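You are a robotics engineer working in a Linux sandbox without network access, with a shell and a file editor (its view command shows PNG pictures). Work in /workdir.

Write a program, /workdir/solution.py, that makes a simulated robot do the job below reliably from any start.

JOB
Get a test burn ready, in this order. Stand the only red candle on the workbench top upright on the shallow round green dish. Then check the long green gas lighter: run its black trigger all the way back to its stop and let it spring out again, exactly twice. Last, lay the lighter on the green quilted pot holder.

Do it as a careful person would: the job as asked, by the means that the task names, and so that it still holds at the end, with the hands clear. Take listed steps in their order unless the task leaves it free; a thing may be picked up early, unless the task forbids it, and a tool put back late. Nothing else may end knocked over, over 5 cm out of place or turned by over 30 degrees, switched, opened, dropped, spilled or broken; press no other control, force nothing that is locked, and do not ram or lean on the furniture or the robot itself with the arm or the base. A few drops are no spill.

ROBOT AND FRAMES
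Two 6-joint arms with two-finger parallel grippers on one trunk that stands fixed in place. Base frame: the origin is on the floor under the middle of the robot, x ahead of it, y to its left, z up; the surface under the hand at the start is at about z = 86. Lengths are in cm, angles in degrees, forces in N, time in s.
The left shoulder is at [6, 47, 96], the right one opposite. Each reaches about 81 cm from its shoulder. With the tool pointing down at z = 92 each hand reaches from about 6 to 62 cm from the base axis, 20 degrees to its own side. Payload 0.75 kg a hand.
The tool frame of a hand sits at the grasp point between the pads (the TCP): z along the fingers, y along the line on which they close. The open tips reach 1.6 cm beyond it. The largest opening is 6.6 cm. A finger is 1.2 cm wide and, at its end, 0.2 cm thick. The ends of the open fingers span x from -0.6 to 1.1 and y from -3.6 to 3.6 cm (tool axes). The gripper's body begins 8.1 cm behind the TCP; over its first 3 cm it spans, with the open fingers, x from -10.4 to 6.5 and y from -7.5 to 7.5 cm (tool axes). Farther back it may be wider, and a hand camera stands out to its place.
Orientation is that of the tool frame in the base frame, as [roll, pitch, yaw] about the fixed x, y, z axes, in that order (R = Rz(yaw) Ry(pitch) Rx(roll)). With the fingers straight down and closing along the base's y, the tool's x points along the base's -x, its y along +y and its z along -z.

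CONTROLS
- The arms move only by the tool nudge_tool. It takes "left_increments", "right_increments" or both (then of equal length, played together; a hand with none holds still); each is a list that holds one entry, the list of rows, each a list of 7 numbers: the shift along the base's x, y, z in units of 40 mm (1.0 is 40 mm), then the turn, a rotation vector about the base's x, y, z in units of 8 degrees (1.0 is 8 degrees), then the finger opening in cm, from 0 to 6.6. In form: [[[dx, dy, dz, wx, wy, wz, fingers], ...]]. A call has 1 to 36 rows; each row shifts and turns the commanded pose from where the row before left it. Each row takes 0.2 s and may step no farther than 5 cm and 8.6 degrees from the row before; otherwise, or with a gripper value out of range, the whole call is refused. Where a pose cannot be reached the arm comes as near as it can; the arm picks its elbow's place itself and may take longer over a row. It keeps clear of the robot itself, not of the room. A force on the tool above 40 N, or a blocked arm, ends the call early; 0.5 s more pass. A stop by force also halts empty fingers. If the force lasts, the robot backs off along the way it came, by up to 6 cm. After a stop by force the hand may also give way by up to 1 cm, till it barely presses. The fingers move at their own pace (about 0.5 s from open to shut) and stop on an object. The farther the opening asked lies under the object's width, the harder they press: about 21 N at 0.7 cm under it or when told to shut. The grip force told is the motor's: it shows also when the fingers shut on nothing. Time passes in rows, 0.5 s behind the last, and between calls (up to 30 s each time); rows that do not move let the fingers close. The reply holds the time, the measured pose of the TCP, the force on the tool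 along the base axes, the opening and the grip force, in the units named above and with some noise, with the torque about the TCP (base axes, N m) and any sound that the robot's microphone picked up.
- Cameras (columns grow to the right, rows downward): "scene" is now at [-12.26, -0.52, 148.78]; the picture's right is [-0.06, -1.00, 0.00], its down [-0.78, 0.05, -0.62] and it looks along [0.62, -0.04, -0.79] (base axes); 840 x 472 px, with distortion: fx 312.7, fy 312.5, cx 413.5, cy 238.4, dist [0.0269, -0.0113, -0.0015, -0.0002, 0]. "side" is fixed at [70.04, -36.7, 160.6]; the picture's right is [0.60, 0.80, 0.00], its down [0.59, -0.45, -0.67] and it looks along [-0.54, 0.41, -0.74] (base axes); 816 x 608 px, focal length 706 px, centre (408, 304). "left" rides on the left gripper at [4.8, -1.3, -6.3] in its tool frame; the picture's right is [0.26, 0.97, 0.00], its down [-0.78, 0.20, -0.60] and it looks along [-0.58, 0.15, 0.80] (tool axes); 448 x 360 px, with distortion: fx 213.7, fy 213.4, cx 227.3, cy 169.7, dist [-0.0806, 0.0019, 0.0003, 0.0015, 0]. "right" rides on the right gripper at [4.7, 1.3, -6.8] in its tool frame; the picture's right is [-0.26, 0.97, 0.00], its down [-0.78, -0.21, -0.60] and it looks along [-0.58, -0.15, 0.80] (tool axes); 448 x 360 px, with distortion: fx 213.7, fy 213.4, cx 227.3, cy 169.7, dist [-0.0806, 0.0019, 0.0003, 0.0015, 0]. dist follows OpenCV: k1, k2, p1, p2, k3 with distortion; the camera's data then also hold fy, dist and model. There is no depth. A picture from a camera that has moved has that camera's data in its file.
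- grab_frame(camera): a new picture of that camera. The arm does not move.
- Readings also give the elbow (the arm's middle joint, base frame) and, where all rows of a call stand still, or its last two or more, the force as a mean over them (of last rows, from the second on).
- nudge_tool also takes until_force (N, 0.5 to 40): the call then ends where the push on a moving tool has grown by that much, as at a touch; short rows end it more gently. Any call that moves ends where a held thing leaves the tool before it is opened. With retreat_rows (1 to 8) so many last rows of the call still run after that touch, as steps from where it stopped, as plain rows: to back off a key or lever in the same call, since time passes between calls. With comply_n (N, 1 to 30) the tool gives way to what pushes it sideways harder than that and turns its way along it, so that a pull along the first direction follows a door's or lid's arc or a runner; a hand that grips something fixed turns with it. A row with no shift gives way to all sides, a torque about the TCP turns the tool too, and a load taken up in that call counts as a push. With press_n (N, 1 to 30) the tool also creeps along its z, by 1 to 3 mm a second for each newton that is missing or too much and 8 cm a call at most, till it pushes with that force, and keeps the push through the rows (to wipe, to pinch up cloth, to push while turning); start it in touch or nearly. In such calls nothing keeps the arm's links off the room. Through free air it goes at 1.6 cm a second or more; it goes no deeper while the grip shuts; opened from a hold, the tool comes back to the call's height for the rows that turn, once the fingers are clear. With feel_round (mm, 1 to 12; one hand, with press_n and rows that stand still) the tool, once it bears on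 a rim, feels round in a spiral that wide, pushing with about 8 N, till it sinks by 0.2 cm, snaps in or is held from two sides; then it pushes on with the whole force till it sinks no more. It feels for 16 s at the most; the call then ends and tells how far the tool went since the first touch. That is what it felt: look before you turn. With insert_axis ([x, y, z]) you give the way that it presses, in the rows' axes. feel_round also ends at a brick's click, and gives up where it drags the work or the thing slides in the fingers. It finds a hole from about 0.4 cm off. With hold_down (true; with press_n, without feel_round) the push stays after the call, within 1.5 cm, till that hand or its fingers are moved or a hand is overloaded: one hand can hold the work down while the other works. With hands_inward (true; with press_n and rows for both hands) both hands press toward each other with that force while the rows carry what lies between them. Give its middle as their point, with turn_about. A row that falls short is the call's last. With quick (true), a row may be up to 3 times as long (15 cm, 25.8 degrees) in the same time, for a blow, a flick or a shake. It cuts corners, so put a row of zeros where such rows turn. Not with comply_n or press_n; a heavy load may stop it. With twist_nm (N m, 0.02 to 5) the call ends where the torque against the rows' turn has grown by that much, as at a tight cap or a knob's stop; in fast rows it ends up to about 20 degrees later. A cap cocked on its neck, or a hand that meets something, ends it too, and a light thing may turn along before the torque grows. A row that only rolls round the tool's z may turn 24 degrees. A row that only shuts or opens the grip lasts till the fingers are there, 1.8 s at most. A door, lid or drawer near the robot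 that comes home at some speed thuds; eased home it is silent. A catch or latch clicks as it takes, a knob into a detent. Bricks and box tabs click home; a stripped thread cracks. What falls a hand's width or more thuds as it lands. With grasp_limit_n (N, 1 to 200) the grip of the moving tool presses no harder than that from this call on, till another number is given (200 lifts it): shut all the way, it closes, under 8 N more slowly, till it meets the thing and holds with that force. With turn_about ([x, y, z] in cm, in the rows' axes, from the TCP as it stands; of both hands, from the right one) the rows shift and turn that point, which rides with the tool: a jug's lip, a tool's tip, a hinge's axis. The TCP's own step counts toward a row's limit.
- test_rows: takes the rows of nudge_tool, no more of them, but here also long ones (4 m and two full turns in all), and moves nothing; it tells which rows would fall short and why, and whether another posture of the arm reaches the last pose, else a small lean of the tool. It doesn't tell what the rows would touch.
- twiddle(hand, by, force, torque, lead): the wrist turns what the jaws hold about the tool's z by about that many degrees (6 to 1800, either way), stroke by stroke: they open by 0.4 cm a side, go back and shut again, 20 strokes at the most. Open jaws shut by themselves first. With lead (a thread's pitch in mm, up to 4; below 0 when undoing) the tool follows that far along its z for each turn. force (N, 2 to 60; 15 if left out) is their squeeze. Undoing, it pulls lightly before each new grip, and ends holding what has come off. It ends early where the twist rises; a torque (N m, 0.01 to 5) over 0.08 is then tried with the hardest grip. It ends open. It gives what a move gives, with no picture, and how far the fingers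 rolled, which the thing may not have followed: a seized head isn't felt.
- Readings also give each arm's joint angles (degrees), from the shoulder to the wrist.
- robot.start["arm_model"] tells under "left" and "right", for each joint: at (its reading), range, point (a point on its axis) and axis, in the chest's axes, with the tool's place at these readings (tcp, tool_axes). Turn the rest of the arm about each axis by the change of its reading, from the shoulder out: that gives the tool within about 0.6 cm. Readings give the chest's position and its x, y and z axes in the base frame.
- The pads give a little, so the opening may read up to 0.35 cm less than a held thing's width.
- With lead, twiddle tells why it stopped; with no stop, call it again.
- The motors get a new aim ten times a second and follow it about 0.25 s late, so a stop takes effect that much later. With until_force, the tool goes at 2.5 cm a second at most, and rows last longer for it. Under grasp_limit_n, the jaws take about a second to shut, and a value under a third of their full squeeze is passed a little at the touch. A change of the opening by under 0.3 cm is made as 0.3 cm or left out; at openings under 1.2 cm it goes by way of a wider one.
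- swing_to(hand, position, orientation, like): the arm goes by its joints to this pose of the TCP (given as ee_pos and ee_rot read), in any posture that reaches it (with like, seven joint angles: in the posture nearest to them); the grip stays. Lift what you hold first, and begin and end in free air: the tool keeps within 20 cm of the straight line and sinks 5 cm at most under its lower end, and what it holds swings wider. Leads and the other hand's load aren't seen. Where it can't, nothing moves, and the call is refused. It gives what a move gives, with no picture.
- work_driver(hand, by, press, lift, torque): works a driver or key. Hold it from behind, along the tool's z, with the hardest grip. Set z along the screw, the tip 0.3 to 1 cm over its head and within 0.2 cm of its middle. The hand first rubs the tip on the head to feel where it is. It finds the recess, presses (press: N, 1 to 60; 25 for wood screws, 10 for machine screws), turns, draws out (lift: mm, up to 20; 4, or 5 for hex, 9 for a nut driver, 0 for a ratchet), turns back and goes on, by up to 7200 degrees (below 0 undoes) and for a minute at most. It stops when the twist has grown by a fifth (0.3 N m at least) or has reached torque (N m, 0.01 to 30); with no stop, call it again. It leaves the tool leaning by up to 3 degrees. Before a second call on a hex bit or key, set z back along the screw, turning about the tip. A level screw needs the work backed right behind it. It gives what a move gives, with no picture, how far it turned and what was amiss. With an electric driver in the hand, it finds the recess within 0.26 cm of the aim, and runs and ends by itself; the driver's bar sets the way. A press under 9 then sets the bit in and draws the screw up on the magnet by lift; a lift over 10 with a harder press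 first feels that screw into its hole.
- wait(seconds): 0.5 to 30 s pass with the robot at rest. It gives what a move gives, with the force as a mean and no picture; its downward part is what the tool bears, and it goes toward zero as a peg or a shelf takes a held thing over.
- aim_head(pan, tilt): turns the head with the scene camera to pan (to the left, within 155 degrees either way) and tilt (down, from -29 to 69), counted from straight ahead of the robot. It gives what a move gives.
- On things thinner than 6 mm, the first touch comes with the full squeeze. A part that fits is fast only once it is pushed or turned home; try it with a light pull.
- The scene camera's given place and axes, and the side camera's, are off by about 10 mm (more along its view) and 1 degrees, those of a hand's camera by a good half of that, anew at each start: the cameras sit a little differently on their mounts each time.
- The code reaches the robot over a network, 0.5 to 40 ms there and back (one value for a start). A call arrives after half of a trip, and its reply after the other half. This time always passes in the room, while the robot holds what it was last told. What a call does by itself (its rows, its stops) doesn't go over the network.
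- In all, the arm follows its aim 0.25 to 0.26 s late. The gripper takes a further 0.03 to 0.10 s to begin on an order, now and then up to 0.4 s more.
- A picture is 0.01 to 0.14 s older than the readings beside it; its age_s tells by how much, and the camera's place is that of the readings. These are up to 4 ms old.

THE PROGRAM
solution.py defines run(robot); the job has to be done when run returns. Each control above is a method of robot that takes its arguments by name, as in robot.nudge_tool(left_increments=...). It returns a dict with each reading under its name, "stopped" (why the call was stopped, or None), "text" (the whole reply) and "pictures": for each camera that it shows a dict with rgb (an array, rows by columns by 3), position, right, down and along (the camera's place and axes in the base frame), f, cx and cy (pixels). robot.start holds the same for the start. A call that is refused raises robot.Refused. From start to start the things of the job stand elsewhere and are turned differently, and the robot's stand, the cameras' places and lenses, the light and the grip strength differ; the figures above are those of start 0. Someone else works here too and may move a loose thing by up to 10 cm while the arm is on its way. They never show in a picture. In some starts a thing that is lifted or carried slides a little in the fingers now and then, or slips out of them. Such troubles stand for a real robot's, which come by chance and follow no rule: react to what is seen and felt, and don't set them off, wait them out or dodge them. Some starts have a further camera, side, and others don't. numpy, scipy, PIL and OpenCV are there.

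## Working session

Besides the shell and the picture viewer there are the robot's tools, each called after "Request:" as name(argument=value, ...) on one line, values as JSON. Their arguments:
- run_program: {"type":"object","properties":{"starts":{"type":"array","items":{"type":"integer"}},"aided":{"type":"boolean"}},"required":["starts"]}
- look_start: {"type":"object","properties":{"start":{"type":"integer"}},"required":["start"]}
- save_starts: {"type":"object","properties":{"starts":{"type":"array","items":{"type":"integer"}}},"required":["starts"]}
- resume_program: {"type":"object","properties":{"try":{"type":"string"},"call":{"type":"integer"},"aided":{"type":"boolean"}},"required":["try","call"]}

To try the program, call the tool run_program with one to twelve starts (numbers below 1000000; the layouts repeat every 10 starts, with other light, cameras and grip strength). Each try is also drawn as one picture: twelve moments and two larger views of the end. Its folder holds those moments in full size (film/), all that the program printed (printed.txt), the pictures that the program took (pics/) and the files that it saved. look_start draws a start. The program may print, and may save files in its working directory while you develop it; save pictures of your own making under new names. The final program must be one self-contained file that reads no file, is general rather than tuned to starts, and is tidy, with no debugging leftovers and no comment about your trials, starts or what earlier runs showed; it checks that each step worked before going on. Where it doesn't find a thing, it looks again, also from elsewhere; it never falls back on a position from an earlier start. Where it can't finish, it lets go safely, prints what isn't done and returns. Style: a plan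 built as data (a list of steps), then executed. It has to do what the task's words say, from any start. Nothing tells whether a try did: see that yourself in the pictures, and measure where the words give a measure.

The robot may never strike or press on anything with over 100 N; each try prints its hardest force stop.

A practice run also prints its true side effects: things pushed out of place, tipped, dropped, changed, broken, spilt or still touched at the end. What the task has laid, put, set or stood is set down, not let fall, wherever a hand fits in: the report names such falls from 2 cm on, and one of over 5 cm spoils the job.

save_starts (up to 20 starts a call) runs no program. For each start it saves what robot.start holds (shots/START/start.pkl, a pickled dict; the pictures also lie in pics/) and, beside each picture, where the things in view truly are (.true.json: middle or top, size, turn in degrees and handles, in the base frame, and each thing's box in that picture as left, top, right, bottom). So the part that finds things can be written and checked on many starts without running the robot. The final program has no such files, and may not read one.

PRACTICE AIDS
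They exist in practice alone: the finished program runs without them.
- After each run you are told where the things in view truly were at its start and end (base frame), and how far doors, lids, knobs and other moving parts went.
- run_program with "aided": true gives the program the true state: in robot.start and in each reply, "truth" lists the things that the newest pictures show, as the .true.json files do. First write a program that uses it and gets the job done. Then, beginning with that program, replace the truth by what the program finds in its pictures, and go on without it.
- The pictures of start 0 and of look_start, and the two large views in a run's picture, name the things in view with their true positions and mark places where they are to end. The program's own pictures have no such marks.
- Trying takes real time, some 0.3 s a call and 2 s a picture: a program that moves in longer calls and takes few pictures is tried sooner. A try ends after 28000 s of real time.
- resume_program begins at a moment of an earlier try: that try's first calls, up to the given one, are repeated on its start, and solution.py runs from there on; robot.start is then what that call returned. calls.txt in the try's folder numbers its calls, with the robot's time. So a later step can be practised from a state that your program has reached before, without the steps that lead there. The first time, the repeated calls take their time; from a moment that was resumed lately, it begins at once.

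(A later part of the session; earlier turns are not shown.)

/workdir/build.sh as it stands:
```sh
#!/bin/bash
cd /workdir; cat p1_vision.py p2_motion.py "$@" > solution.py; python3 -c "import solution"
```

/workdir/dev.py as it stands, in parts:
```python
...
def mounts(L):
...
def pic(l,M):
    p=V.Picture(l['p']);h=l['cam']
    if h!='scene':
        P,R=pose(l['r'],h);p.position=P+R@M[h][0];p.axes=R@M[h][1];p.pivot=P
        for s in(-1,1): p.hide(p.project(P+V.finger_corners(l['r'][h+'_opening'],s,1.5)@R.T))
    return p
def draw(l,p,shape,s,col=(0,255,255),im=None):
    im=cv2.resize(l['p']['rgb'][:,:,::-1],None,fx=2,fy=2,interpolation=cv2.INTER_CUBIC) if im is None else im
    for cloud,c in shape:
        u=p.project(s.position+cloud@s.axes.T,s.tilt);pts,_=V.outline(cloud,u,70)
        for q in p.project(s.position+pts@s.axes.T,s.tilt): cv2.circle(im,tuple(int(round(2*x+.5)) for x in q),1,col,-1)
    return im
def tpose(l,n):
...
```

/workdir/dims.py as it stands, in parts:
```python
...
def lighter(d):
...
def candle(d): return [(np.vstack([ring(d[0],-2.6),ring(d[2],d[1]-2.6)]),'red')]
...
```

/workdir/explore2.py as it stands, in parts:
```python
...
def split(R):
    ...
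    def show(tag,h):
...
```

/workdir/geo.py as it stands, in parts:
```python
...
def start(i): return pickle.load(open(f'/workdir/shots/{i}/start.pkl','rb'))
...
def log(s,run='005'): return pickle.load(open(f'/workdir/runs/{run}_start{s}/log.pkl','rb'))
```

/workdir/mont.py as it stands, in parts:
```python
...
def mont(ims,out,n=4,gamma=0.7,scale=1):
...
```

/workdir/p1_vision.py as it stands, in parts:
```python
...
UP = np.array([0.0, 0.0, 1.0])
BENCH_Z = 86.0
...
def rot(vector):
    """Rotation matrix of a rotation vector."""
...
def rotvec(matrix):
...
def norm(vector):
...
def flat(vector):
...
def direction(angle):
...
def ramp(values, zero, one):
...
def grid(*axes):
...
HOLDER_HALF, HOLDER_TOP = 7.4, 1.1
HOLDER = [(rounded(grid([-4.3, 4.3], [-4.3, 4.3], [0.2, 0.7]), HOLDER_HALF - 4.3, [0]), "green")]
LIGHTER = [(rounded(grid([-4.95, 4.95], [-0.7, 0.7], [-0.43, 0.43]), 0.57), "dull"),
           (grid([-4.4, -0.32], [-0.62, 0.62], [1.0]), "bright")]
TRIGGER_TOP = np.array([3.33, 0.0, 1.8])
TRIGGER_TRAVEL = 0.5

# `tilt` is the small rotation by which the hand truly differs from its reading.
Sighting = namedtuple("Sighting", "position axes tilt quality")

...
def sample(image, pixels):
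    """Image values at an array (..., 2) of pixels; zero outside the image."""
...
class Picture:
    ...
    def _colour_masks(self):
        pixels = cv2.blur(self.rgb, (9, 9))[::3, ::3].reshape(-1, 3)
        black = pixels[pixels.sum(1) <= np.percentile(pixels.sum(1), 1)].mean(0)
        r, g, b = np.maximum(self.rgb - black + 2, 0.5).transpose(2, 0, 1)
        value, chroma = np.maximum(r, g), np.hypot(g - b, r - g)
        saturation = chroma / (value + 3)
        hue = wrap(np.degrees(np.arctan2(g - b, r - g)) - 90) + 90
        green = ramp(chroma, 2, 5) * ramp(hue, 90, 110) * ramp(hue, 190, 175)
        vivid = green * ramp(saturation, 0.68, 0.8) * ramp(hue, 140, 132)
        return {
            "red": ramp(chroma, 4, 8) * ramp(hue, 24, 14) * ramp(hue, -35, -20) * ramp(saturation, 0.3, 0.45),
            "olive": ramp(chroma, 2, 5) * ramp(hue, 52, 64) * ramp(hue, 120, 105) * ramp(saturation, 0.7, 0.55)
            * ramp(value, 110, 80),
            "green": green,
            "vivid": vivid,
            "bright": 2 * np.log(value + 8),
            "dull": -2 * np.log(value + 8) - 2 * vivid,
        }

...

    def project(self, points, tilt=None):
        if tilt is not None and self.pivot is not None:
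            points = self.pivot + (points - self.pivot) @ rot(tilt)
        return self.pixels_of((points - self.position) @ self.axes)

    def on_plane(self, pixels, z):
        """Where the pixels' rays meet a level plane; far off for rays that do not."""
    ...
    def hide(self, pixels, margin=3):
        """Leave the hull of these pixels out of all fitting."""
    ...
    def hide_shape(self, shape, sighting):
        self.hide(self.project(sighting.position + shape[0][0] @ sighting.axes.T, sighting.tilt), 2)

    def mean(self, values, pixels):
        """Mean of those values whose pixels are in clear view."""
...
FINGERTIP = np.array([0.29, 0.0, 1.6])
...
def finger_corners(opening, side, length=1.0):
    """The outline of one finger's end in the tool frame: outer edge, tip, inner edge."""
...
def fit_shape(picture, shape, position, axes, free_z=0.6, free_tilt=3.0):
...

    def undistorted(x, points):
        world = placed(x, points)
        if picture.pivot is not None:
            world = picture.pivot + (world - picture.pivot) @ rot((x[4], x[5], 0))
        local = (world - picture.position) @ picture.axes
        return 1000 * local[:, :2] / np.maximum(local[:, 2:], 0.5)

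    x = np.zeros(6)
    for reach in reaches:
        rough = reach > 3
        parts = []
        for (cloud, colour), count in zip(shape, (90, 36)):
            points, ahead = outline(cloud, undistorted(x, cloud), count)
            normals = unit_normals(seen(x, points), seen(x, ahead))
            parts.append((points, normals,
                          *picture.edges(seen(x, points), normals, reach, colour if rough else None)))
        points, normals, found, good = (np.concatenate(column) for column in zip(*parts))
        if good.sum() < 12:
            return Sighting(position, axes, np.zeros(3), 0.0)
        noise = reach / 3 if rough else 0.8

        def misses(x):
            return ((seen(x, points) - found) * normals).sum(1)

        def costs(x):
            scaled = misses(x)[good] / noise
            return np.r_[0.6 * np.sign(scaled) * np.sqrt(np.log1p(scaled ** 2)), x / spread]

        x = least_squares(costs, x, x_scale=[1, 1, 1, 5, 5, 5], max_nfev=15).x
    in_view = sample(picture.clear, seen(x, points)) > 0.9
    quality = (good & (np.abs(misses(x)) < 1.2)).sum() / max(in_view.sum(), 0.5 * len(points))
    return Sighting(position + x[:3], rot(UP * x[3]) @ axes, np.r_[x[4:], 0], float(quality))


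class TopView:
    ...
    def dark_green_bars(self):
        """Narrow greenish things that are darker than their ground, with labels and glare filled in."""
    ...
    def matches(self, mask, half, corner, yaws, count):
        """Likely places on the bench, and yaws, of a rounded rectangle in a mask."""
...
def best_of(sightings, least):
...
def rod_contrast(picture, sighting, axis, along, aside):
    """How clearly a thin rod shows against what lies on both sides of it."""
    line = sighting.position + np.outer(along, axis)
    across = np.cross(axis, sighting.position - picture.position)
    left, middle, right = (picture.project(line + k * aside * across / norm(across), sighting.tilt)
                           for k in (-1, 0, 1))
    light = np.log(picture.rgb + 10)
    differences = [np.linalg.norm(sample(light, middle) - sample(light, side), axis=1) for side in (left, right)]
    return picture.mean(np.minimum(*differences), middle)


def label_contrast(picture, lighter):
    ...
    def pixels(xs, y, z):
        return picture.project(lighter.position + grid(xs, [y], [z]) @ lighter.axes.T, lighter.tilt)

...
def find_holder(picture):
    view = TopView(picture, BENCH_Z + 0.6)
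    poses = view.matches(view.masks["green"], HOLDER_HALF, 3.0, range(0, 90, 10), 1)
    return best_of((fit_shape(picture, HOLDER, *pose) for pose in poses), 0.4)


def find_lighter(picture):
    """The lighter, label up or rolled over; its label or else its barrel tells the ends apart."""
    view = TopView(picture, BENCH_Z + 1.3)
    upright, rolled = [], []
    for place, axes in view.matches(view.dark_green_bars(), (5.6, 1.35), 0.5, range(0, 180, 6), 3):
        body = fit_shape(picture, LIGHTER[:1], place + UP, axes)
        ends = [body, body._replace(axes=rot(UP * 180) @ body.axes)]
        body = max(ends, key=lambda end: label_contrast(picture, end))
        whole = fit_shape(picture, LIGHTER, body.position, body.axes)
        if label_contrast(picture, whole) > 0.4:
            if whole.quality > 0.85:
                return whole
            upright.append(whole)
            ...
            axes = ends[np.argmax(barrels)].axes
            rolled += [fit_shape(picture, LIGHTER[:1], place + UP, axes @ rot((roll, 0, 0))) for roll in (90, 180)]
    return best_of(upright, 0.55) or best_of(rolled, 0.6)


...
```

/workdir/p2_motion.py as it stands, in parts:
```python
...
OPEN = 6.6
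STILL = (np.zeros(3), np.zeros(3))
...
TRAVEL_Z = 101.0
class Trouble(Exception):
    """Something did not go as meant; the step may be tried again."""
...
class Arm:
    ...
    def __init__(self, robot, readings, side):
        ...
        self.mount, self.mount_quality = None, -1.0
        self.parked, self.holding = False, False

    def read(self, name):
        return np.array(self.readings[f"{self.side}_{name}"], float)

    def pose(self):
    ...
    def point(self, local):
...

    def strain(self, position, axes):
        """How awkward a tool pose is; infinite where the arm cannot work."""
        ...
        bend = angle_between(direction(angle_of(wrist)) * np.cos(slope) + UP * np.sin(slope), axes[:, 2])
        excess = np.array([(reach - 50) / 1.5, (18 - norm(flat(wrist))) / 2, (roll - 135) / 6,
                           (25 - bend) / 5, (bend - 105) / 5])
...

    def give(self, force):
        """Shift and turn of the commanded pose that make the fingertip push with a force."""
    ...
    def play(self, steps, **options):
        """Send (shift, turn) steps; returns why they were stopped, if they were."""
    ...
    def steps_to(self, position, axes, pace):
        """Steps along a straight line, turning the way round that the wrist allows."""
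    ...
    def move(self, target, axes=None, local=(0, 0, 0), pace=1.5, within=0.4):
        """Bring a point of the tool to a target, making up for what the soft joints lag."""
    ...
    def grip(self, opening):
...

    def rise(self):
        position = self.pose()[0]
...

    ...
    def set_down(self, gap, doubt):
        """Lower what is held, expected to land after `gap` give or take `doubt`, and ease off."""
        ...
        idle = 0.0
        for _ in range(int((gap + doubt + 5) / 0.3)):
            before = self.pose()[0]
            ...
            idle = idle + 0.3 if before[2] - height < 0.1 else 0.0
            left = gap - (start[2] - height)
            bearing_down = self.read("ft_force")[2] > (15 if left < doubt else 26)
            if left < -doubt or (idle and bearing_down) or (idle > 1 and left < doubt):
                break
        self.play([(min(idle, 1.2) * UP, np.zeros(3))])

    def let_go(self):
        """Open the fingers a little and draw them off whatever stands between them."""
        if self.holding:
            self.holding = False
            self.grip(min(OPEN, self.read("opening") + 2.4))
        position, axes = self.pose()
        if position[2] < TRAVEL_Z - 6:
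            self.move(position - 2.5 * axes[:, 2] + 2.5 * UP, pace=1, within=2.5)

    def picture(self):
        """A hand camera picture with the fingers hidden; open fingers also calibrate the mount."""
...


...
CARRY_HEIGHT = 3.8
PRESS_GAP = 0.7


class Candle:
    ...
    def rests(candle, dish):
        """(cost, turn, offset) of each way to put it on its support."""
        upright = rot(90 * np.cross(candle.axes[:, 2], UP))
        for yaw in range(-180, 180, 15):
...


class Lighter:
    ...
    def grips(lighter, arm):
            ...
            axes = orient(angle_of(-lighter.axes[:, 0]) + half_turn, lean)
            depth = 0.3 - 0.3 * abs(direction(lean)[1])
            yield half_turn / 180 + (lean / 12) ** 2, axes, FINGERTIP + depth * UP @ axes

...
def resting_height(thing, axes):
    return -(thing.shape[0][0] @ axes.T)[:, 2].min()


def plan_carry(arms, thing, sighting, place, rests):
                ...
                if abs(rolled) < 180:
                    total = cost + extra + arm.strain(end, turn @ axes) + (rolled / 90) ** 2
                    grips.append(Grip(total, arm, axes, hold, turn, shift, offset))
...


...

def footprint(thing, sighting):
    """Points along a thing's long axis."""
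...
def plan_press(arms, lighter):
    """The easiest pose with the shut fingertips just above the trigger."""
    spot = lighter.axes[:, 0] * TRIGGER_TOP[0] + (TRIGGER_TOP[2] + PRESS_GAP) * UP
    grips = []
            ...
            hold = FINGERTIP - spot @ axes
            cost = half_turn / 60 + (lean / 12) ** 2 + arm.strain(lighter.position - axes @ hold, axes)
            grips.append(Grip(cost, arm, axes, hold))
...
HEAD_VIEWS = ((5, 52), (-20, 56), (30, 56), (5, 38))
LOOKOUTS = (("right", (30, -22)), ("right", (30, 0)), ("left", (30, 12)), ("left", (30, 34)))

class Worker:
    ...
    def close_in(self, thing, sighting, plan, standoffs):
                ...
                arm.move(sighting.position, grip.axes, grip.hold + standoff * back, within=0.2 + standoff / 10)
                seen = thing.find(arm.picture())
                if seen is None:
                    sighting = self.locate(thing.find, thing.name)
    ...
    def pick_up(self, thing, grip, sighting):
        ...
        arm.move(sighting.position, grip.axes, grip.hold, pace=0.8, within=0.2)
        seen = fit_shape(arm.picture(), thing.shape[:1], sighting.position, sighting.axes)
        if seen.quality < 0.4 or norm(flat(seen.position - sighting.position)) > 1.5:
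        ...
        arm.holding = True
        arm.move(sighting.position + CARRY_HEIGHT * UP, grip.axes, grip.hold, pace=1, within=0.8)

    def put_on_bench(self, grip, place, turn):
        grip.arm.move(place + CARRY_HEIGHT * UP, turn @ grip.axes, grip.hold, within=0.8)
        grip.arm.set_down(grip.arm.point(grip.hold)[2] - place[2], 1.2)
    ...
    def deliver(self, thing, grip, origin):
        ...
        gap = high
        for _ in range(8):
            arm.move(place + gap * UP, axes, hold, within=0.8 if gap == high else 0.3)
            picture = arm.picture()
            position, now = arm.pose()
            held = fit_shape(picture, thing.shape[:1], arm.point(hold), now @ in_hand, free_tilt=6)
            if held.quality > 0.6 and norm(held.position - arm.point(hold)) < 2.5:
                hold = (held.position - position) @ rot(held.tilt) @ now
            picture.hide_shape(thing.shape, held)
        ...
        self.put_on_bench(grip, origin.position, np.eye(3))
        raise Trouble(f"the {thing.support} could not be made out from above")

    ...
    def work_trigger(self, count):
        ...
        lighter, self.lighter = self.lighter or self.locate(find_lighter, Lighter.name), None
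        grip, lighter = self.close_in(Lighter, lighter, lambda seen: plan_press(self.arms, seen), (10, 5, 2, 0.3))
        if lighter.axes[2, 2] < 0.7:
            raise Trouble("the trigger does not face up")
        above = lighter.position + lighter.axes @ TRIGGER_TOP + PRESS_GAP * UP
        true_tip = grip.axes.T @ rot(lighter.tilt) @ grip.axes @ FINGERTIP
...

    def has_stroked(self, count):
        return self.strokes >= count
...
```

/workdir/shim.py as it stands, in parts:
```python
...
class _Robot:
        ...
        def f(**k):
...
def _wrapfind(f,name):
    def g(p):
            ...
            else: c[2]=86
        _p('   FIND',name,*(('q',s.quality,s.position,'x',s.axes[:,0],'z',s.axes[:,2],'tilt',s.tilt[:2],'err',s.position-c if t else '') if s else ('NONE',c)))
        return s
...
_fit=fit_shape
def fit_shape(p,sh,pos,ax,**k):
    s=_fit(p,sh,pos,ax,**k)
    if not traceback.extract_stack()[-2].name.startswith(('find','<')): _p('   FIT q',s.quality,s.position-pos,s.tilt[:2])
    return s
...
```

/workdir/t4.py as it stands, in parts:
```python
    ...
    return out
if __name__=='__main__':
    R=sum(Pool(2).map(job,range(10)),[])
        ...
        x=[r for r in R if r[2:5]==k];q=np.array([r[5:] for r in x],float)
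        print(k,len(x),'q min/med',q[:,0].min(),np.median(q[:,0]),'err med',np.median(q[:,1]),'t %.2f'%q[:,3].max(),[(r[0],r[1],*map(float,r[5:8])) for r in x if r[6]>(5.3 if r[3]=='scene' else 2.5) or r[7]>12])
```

```bash
cd /workdir && python3 - <<'E'
d=open('dev.py').read()
d=d.replace("for s in(-1,1): p.hide(p.project(P+V.finger_corners(l['r'][h+'_opening'],s,1.5)@R.T))","o=l['r'][h+'_opening']\n        for s in(-1,1):\n            for c in (V.finger_corners(o,s,1.5),(V.KNUCKLE+[0,o/2,0])*[1,s,1]): p.hide(p.project(P+c@R.T))")
d=d.replace(",s.tilt)",")")
d+='''
SH={'red candle':V.CANDLE,'candle dish':V.DISH,'pot holder':V.HOLDER,'long gas lighter':V.LIGHTER}
F={'red candle':V.find_candle,'candle dish':V.find_dish,'pot holder':V.find_holder,'long gas lighter':V.find_lighter}
def load(s,run):
    L,M,_=log(s,run)
    return L,(mounts(L) if run=='005' else M)
'''
open('dev.py','w').write(d)
s=open('p1_vision.py').read()
def rep(a,b):
    global s
    assert a in s,a
    s=s.replace(a,b)
rep('''# `tilt` is the small rotation by which the hand truly differs from its reading.
Sighting = namedtuple("Sighting", "position axes tilt quality")''','''# A hand camera's sighting is exact relative to that hand's pose as it is read.
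Sighting = namedtuple("Sighting", "position axes quality")''')
rep('''    def project(self, points, tilt=None):
        if tilt is not None and self.pivot is not None:
            points = self.pivot + (points - self.pivot) @ rot(tilt)
''','''    def project(self, points):
''')
rep(", sighting.tilt), 2)","), 2)")
rep("norm(across), sighting.tilt)\n                           for k","norm(across)) for k")
rep(", lighter.tilt)",")")
a=s.index('def fit_shape');b=s.index('    x = np.zeros(6)\n')
s=s[:a]+'''def fit_shape(picture, shape, position, axes, free_tilt=3.0):
    """Fit a shape's outline: its place and yaw, and for a hand camera the error of the hand's tilt."""
    if picture.pivot is None:
        pivot, spread, reaches = position, np.array([5, 5, 0.02, 20, 0.1, 0.1]), (8, 4, 2, 1.5)
    else:
        pivot, spread, reaches = picture.pivot, np.array([5, 5, 0.6, 20, free_tilt, free_tilt]), (20, 12, 6, 3, 2)

    def posed(x):
        tilt = rot((x[4], x[5], 0))
        return pivot + tilt @ (position + x[:3] - pivot), tilt @ rot(UP * x[3]) @ axes

    def placed(x, points):
        origin, turned = posed(x)
        return origin + points @ turned.T

    def seen(x, points):
        return picture.project(placed(x, points))

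    def undistorted(x, points):
        local = (placed(x, points) - picture.position) @ picture.axes
        return 1000 * local[:, :2] / np.maximum(local[:, 2:], 0.5)

'''+s[b:]
rep("Sighting(position, axes, np.zeros(3), 0.0)","Sighting(position, axes, 0.0)")
rep("Sighting(position + x[:3], rot(UP * x[3]) @ axes, np.r_[x[4:], 0], float(quality))","Sighting(*posed(x), float(quality))")
open('p1_vision.py','w').write(s)
h=open('shim.py').read()
h=h.replace("'tilt',s.tilt[:2],","").replace(",s.tilt[:2])",")")
open('shim.py','w').write(h)
E
cat > show.py <<'E'
from dev import *
# usage: show.py "[(run,start,pic,name),...]" ncols scale
ims=[]
for run,s,i,n in eval(sys.argv[1]):
    n=[k for k in F if k.split()[-1].startswith(n)][0]
    L,M=load(s,'%03d'%run);l=L[i];p=pic(l,M);r=F[n](p)
    a=draw(l,p,SH[n],r) if r else cv2.resize(l['p']['rgb'][:,:,::-1],None,fx=2,fy=2)
    if l['cam']=='scene':
        u=2*p.project(r.position if r else tpose(l,n)[0]).astype(int);a=cv2.resize(cv2.getRectSubPix(a,(299,240),tuple(map(float,u))),None,fx=3,fy=3)
    ims.append(a);print(run,s,i,n,r and (round(r.quality,2),r.position,r.axes[:,2]))
mont(ims,'v/a.png',int(sys.argv[2]),gamma=.7,scale=float(sys.argv[3]))
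E
python3 show.py "[(10,3,31,'h'),(10,3,33,'h'),(10,3,32,'l'),(10,6,31,'l'),(10,6,30,'h'),(10,6,5,'c')]" 3 .6
```

```text
10 3 31 pot holder (0.42, array([40.7 , 42.38, 86.26]), array([-0.01, -0.01,  1.  ]))
10 3 33 pot holder (0.4, array([44.11, 45.21, 86.  ]), array([0., 0., 1.]))
10 3 32 long gas lighter None
10 6 31 long gas lighter (0.63, array([40.98, 22.92, 87.64]), array([-0.02,  0.03,  1.  ]))
10 6 30 pot holder (0.67, array([40.24, 28.06, 86.36]), array([-0.  ,  0.04,  1.  ]))
10 6 5 red candle None
```

View /workdir/v/a.png

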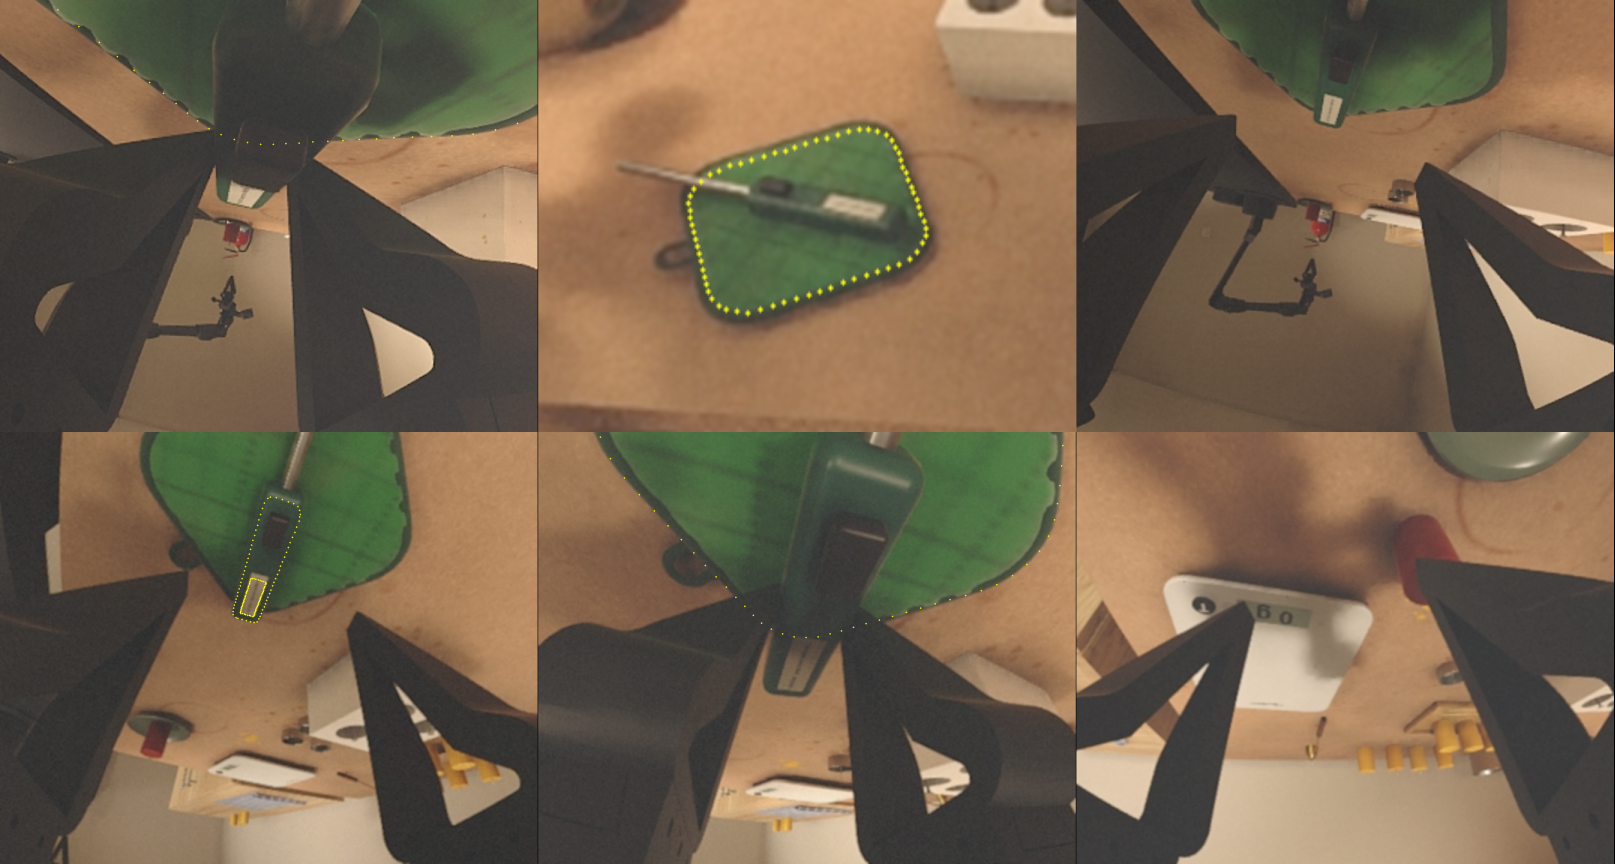

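```bash
cd /workdir && cat > dep.py <<'E'
import sys,glob,re,numpy as np
from scipy.spatial.transform import Rotation as R
def nums(s): return [float(x) for x in re.findall(r'-?\d+\.?\d*',s)]
for d in sorted(sum((glob.glob(f'runs/{r}_start*') for r in sys.argv[1:]),[])):
    o=[];cur=[]
    for l in open(d+'/out.txt'):
        w=l.split()
        if 'FIND long' in l and 'NONE' not in l: f=nums(l);top=f[3]+1.8+3.33*f[6]
        if '|' in l:
            if w[1]=='stroke' and w[4][0]!='[':
                A=nums(l.split('|')[0]);tip=A[3:6]+R.from_euler('xyz',A[6:9],degrees=True).apply([.29,0,1.6]);cur.append(round(top-tip[2],2))
            elif cur: o.append(' '.join('%.2f'%c for c in cur));cur=[]
    print(d[5:],' | '.join(o))
E
python3 dep.py 009 010
```

```text
009_start7 -0.26 -0.14 -0.03 0.04 0.15 0.17 | -0.30 -0.23 0.00 0.08 0.17 0.18
010_start0 -0.25 -0.06 0.14 0.15 | -0.26 -0.01 0.13 0.13
010_start1 -0.33 -0.07 0.09 0.09 | -0.39 -0.07 0.05 0.04
010_start2 -0.13 0.17 0.27 0.28 | -0.15 0.13 0.27 0.28
010_start3 -0.52 -0.38 -0.25 -0.12 -0.07 -0.04 -0.03 | 0.22 0.26 0.35 0.43 0.42 0.44 0.53 2.19 | -0.55 -0.40 -0.28 -0.14 -0.07 -0.08
010_start4 -0.31 -0.12 0.16 0.18 0.22 0.23 | -0.11 0.01 0.26 0.28 0.29
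010_start5 -0.14 -0.05 0.05 0.23 0.31 0.32 | -0.17 -0.08 0.10 0.20 0.23 0.29 0.28
010_start6 -0.23 -0.02 0.17 0.19 | -0.14 0.07 0.22 0.25 0.25
010_start8 -0.21 -0.10 0.18 0.20 0.21 | 0.02 0.20 0.34 0.38 0.38
010_start9 -0.07 0.23 0.38 0.40 | 0.03 0.21 0.36 0.37
```

```bash
cd /workdir && cat > ed.py <<'E'
class Ed:
    def __init__(s,f): s.f=f;s.s=open(f).read()
    def rep(s,a,b):
        assert a in s.s,a
        s.s=s.s.replace(a,b);return s
    def cut(s,a,b,new):
        i=s.s.index(a);j=s.s.index(b,i);s.s=s.s[:i]+new+s.s[j:];return s
    def save(s): open(s.f,'w').write(s.s)
E
python3 - <<'E'
from ed import Ed
v=Ed('p1_vision.py')
v.rep('HOLDER_HALF - 4.3, [0]), "green")','HOLDER_HALF - 4.3, [0]), "green or dark")')
v.rep('''            "bright": 2''','''            "green or dark": np.maximum(green, ramp(r / g, 1.2, 1.0)),
            "bright": 2''')
v.rep("for pose in poses), 0.4)","for pose in poses), 0.25)")
v.rep("zip(shape, (90, 36))","zip(shape, (90, 36) if axes[2, 2] > 0.7 else (90,))")
v.cut('    for place, axes in view.matches(view.dark','        ends = [body','''    for place, axes in view.matches(view.dark_green_bars(), (5.6, 1.35), 0.5, range(0, 180, 6), 3):
        beside = picture.project(place + grid([-3, 0, 3], [-3.5, 3.5], [1.0]) @ axes.T)
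        height = 1.0 + HOLDER_TOP * ramp(picture.mean(sample(picture.masks["green"], beside), beside), 0.3, 0.7)
        place = picture.on_plane(picture.project(place + UP), BENCH_Z + height)[0]
        body = fit_shape(picture, LIGHTER[:1], place, axes)
''')
v.rep("fit_shape(picture, LIGHTER[:1], place + UP, axes @ rot((roll, 0, 0)))","fit_shape(picture, LIGHTER, place, axes @ rot((roll, 0, 0)))")
v.save()
m=Ed('p2_motion.py')
m.rep('''                self.holding = False
                raise Trouble("it slipped''','''                self.holding = False
                if self.read("opening") > 0.12:  # a candle may be left hanging by its wick
                    self.set_down(1.5, 2.0)
                raise Trouble("it slipped''')
m.rep("def strain(self, position, axes):","def strain(self, position, axes, easy_reach=52.5):").rep("(reach - 50) / 1.5","(reach - easy_reach) / 1.3")
m.cut('    def rise(self)','    def rise(self)','''    def carry(self, target, axes, local, within):
        """Move in short legs, so that the load keeps its height while the arm's sag changes."""
        position, now = self.pose()
        steps = self.steps_to(target - axes @ local, axes, 1.5)
        for count, (shift, turn) in enumerate(steps[:-2]):
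            position, now = position + shift, rot(turn) @ now
            if count % 6 == 2:
                self.move(position, now, within=2.5)
        self.move(target, axes, local, within=within)

''')
m.cut('            left = gap -','    def picture(self)','''            left = gap - (start[2] - height)
            borne = self.read("ft_force")[2] > (15 if left < doubt else 26)
            if left < -doubt or (idle and borne) or idle > 3:
                break
        self.play([(min(idle + 0.3, 1.2) * UP, np.zeros(3))])

    def let_go(self):
        """Open the fingers a little and lift them off whatever stands between them."""
        self.holding = False
        if self.opening == 0:
            self.grip(min(OPEN, self.read("opening") + 2.4))
        position = self.pose()[0]
        if position[2] < TRAVEL_Z - 6:
            self.move(position + 4 * UP, pace=1, within=2)

''')
m.rep("(gap + doubt + 5) / 0.3","(gap + doubt + 6) / 0.3")
m.rep("PRESS_GAP = 0.7\n",'''

def tip_reach(axes):
    """How far the fingertips' lowest corner lies below their middle."""
    return 0.2 + 0.6 * norm(flat(axes[:, 2]))
''')
m.rep('''            depth = 0.3 - 0.3 * abs(direction(lean)[1])
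''','').rep("FINGERTIP + depth * UP @ axes","FINGERTIP + (0.55 - tip_reach(axes)) * UP @ axes")
m.rep("upright = rot(90 * np.cross(candle.axes[:, 2], UP))","upright = np.eye(3) if candle.axes[2, 2] > 0.7 else rot(90 * np.cross(candle.axes[:, 2], UP))")
m.rep('''    return -(thing.shape[0][0] @ axes.T)[:, 2].min()''','''    return thing.shape[0][0][:, np.abs(axes[2]).argmax()].max()''')
m.rep("total = cost + extra + arm.strain(end, turn @ axes)","total = cost + extra + arm.strain(end, turn @ axes, 50)")
m.rep("(TRIGGER_TOP[2] + PRESS_GAP) * UP","(TRIGGER_TOP[2] + 1.9) * UP").rep("with the shut fingertips just above the trigger","in which the fingers can shut above the trigger")
m.rep("arm.strain(lighter.position - axes @ hold, axes)","arm.strain(lighter.position - axes @ hold, axes, 50)")
m.rep('''                seen = thing.find(arm.picture())
''','''                picture = arm.picture()
                seen = thing.find(picture) if standoff == standoffs[0] else follow(picture, thing, sighting)
''')
m.cut('def footprint','def footprint','''def follow(picture, thing, last):
    """A thing where it was last seen or, failing that, wherever it is now."""
    again = fit_shape(picture, thing.shape, last.position, last.axes)
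    found = thing.find(picture) if again.quality < 0.78 else None
    return best_of([again, found or again], 0.55)


''')
m.rep("thing.shape[:1]","thing.shape")
m.rep("arm.move(sighting.position + CARRY_HEIGHT * UP, grip.axes, grip.hold, pace=1, within=0.8)","arm.move(sighting.position + (CARRY_HEIGHT - 0.5) * UP, grip.axes, grip.hold, pace=1, within=0.8)")
m.rep("grip.arm.move(place + CARRY_HEIGHT","grip.arm.carry(place + CARRY_HEIGHT").rep("arm.move(place + gap * UP, axes, hold,","arm.carry(place + gap * UP, axes, hold,")
m.rep('''        for _ in range(8):
''','''        for _ in range(8):
            if arm.strain(place + gap * UP - axes @ hold, axes) == np.inf:
                break
''').rep("could not be made out from above","could not be reached and made out from above")
m.rep("@ rot(held.tilt) @ now","@ now")
m.rep("(10, 5, 2, 0.3))","(9, 4.5, 1.5, 0))")
m.cut('        above = lighter.position','    def has_stroked','''        top = lighter.position + lighter.axes @ TRIGGER_TOP + tip_reach(grip.axes) * UP
        grip.arm.grip(0)
        grip.arm.move(top + 0.6 * UP, local=FINGERTIP, pace=0.4, within=0.2)
        self.stroke(grip.arm, top)
        self.lighter = lighter

    def stroke(self, arm, top):
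        """Push ever harder until the trigger has clicked and sinks no more, then lift clear of it."""
        axes = arm.pose()[1]
        force, click_force, at_stop = 0, None, False
        for harder in PRESS_FORCES:
            before = arm.point(FINGERTIP)
            shift, turn = arm.give((force - harder) * UP)
            force = harder
            stopped = arm.play([(flat(shift + top - before) / 3, turn / 3)] * 3 + [STILL] * 4,
                               press_n=force, insert_axis=[0, 0, -1])
            tip = arm.point(FINGERTIP)
            if click_force is None and "heard: click" in self.readings["text"]:
                click_force = force
                self.strokes += 1
            if click_force:
                at_stop = force > 1.3 * click_force and before[2] - tip[2] < 0.025
                astray = top[2] - tip[2] > TRIGGER_TRAVEL + 0.6
            else:
                astray = top[2] - tip[2] > TRIGGER_TRAVEL + 0.2 or norm(flat(top - tip)) > 0.6 or force > 20
            if at_stop or astray or stopped:
                break
        if click_force and not at_stop and force < 1.6 * click_force:
            self.short_strokes += 1
        if not stopped:
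            shift, turn = arm.give(force * UP)
            arm.play([(shift / 4, turn / 4)] * 4 + [(0.8 * UP, np.zeros(3))] * 3)
        arm.move(top + 2.5 * UP, axes, FINGERTIP, pace=0.8, within=1.2)

''')
m.rep("LOOKOUTS = ","PRESS_FORCES = (4, 8, 12, 15, 18, 21, 24, 27, 30)\nLOOKOUTS = ")
m.save()
E
./build.sh shim.py; cat > t6.py <<'E'
from dev import *
import glob
from multiprocessing import Pool
def job(d):
    cv2.setNumThreads(1)
    run,s=d[5:8],int(d.split('start')[1]);L,M=load(s,run);out=[]
    for i,l in enumerate(L):
        names=list(l.get('found',{}))
        p=pic(l,M) if names else None
        for n in names:
            if not any(k in n for k in sys.argv[1].split(',')) or 'deliver' in l['tag']: continue
            r=F[n](p);c,R=tpose(l,n);tag=l['tag'].split('/')[-1]
            if r is None: out.append((d[5:].replace('_start',':'),i,tag,l['cam']=='scene',n,0,99,0));continue
            a=np.linalg.norm(V.rotvec(r.axes@R.T)) if 'light' in n else np.degrees(np.arccos(np.clip(r.axes[2,2],-1,1)))
            out.append((d[5:].replace('_start',':'),i,tag,l['cam']=='scene',n,round(r.quality,2),round(V.norm(r.position-c),1),round(a)))
            p.hide_shape(SH[n],r)
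    return out
if __name__=='__main__':
    R=sum(Pool(2).map(job,sum((glob.glob(f'runs/{r}_start*') for r in sys.argv[2:]),[])),[])
    for k in sorted({r[2:5] for r in R}):
        x=[r for r in R if r[2:5]==k];q=np.array([r[5:] for r in x],float)
        print(k,len(x),'q min/med',q[:,0].min(),np.median(q[:,0]).round(2),'err med',np.median(q[:,1]).round(2),[(r[0],r[1],*map(float,r[5:8])) for r in x if r[6]>(6.3 if r[3] else 2.2) or r[7]>12][:8])
E
export OMP_NUM_THREADS=1 OPENBLAS_NUM_THREADS=1; python3 t6.py holder,lighter 010
```

```text
('close_in', False, 'long gas lighter') 107 q min/med 0.62 0.99 err med 0.8 [('010:4', 24, 0.82, 0.6, 180.0), ('010:3', 26, 0.73, 2.7, 10.0)]
('is_in_place', False, 'long gas lighter') 10 q min/med 0.0 0.69 err med 1.25 [('010:3', 32, 0.0, 99.0, 0.0)]
('is_in_place', False, 'pot holder') 9 q min/med 0.63 0.84 err med 1.8 [('010:8', 37, 0.86, 2.5, 3.0), ('010:1', 36, 0.63, 2.9, 7.0)]
('is_in_place', True, 'long gas lighter') 19 q min/med 0.71 0.85 err med 2.5 [('010:6', 44, 0.74, 5.9, 180.0), ('010:8', 39, 0.78, 6.0, 180.0), ('010:8', 41, 0.76, 8.7, 180.0)]
('is_in_place', True, 'pot holder') 19 q min/med 0.47 0.67 err med 2.2 []
('locate', True, 'long gas lighter') 19 q min/med 0.79 0.99 err med 1.5 [('010:3', 25, 1.0, 4.4, 90.0)]
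('locate', True, 'pot holder') 10 q min/med 0.58 0.64 err med 2.15 []
```

```bash
cd /workdir && python3 show.py "[(10,8,39,'l'),(10,8,41,'l'),(10,6,44,'l'),(10,4,24,'l'),(10,3,26,'l'),(10,3,25,'l'),(10,3,33,'h'),(10,1,36,'h')]" 4 .5
```

```text
10 8 39 long gas lighter (0.78, array([29.92, 41.88, 88.1 ]), array([-0.,  0., -1.]))
10 8 41 long gas lighter (0.76, array([27.63, 43.29, 88.1 ]), array([-0.,  0., -1.]))
10 6 44 long gas lighter (0.74, array([39.4 , 31.14, 88.1 ]), array([ 0.,  0., -1.]))
10 4 24 long gas lighter (0.82, array([47.67,  5.57, 86.53]), array([-0.02, -0.  , -1.  ]))
10 3 26 long gas lighter (0.73, array([41.89, -3.55, 87.23]), array([-0.11, -0.09,  0.99]))
10 3 25 long gas lighter (1.0, array([45.37, -4.09, 87.  ]), array([ 0.98, -0.19,  0.  ]))
10 3 33 pot holder (0.66, array([43.86, 45.6 , 86.  ]), array([-0., -0.,  1.]))
10 1 36 pot holder (0.6, array([33.05, 27.63, 87.7 ]), array([0.1 , 0.03, 0.99]))
```

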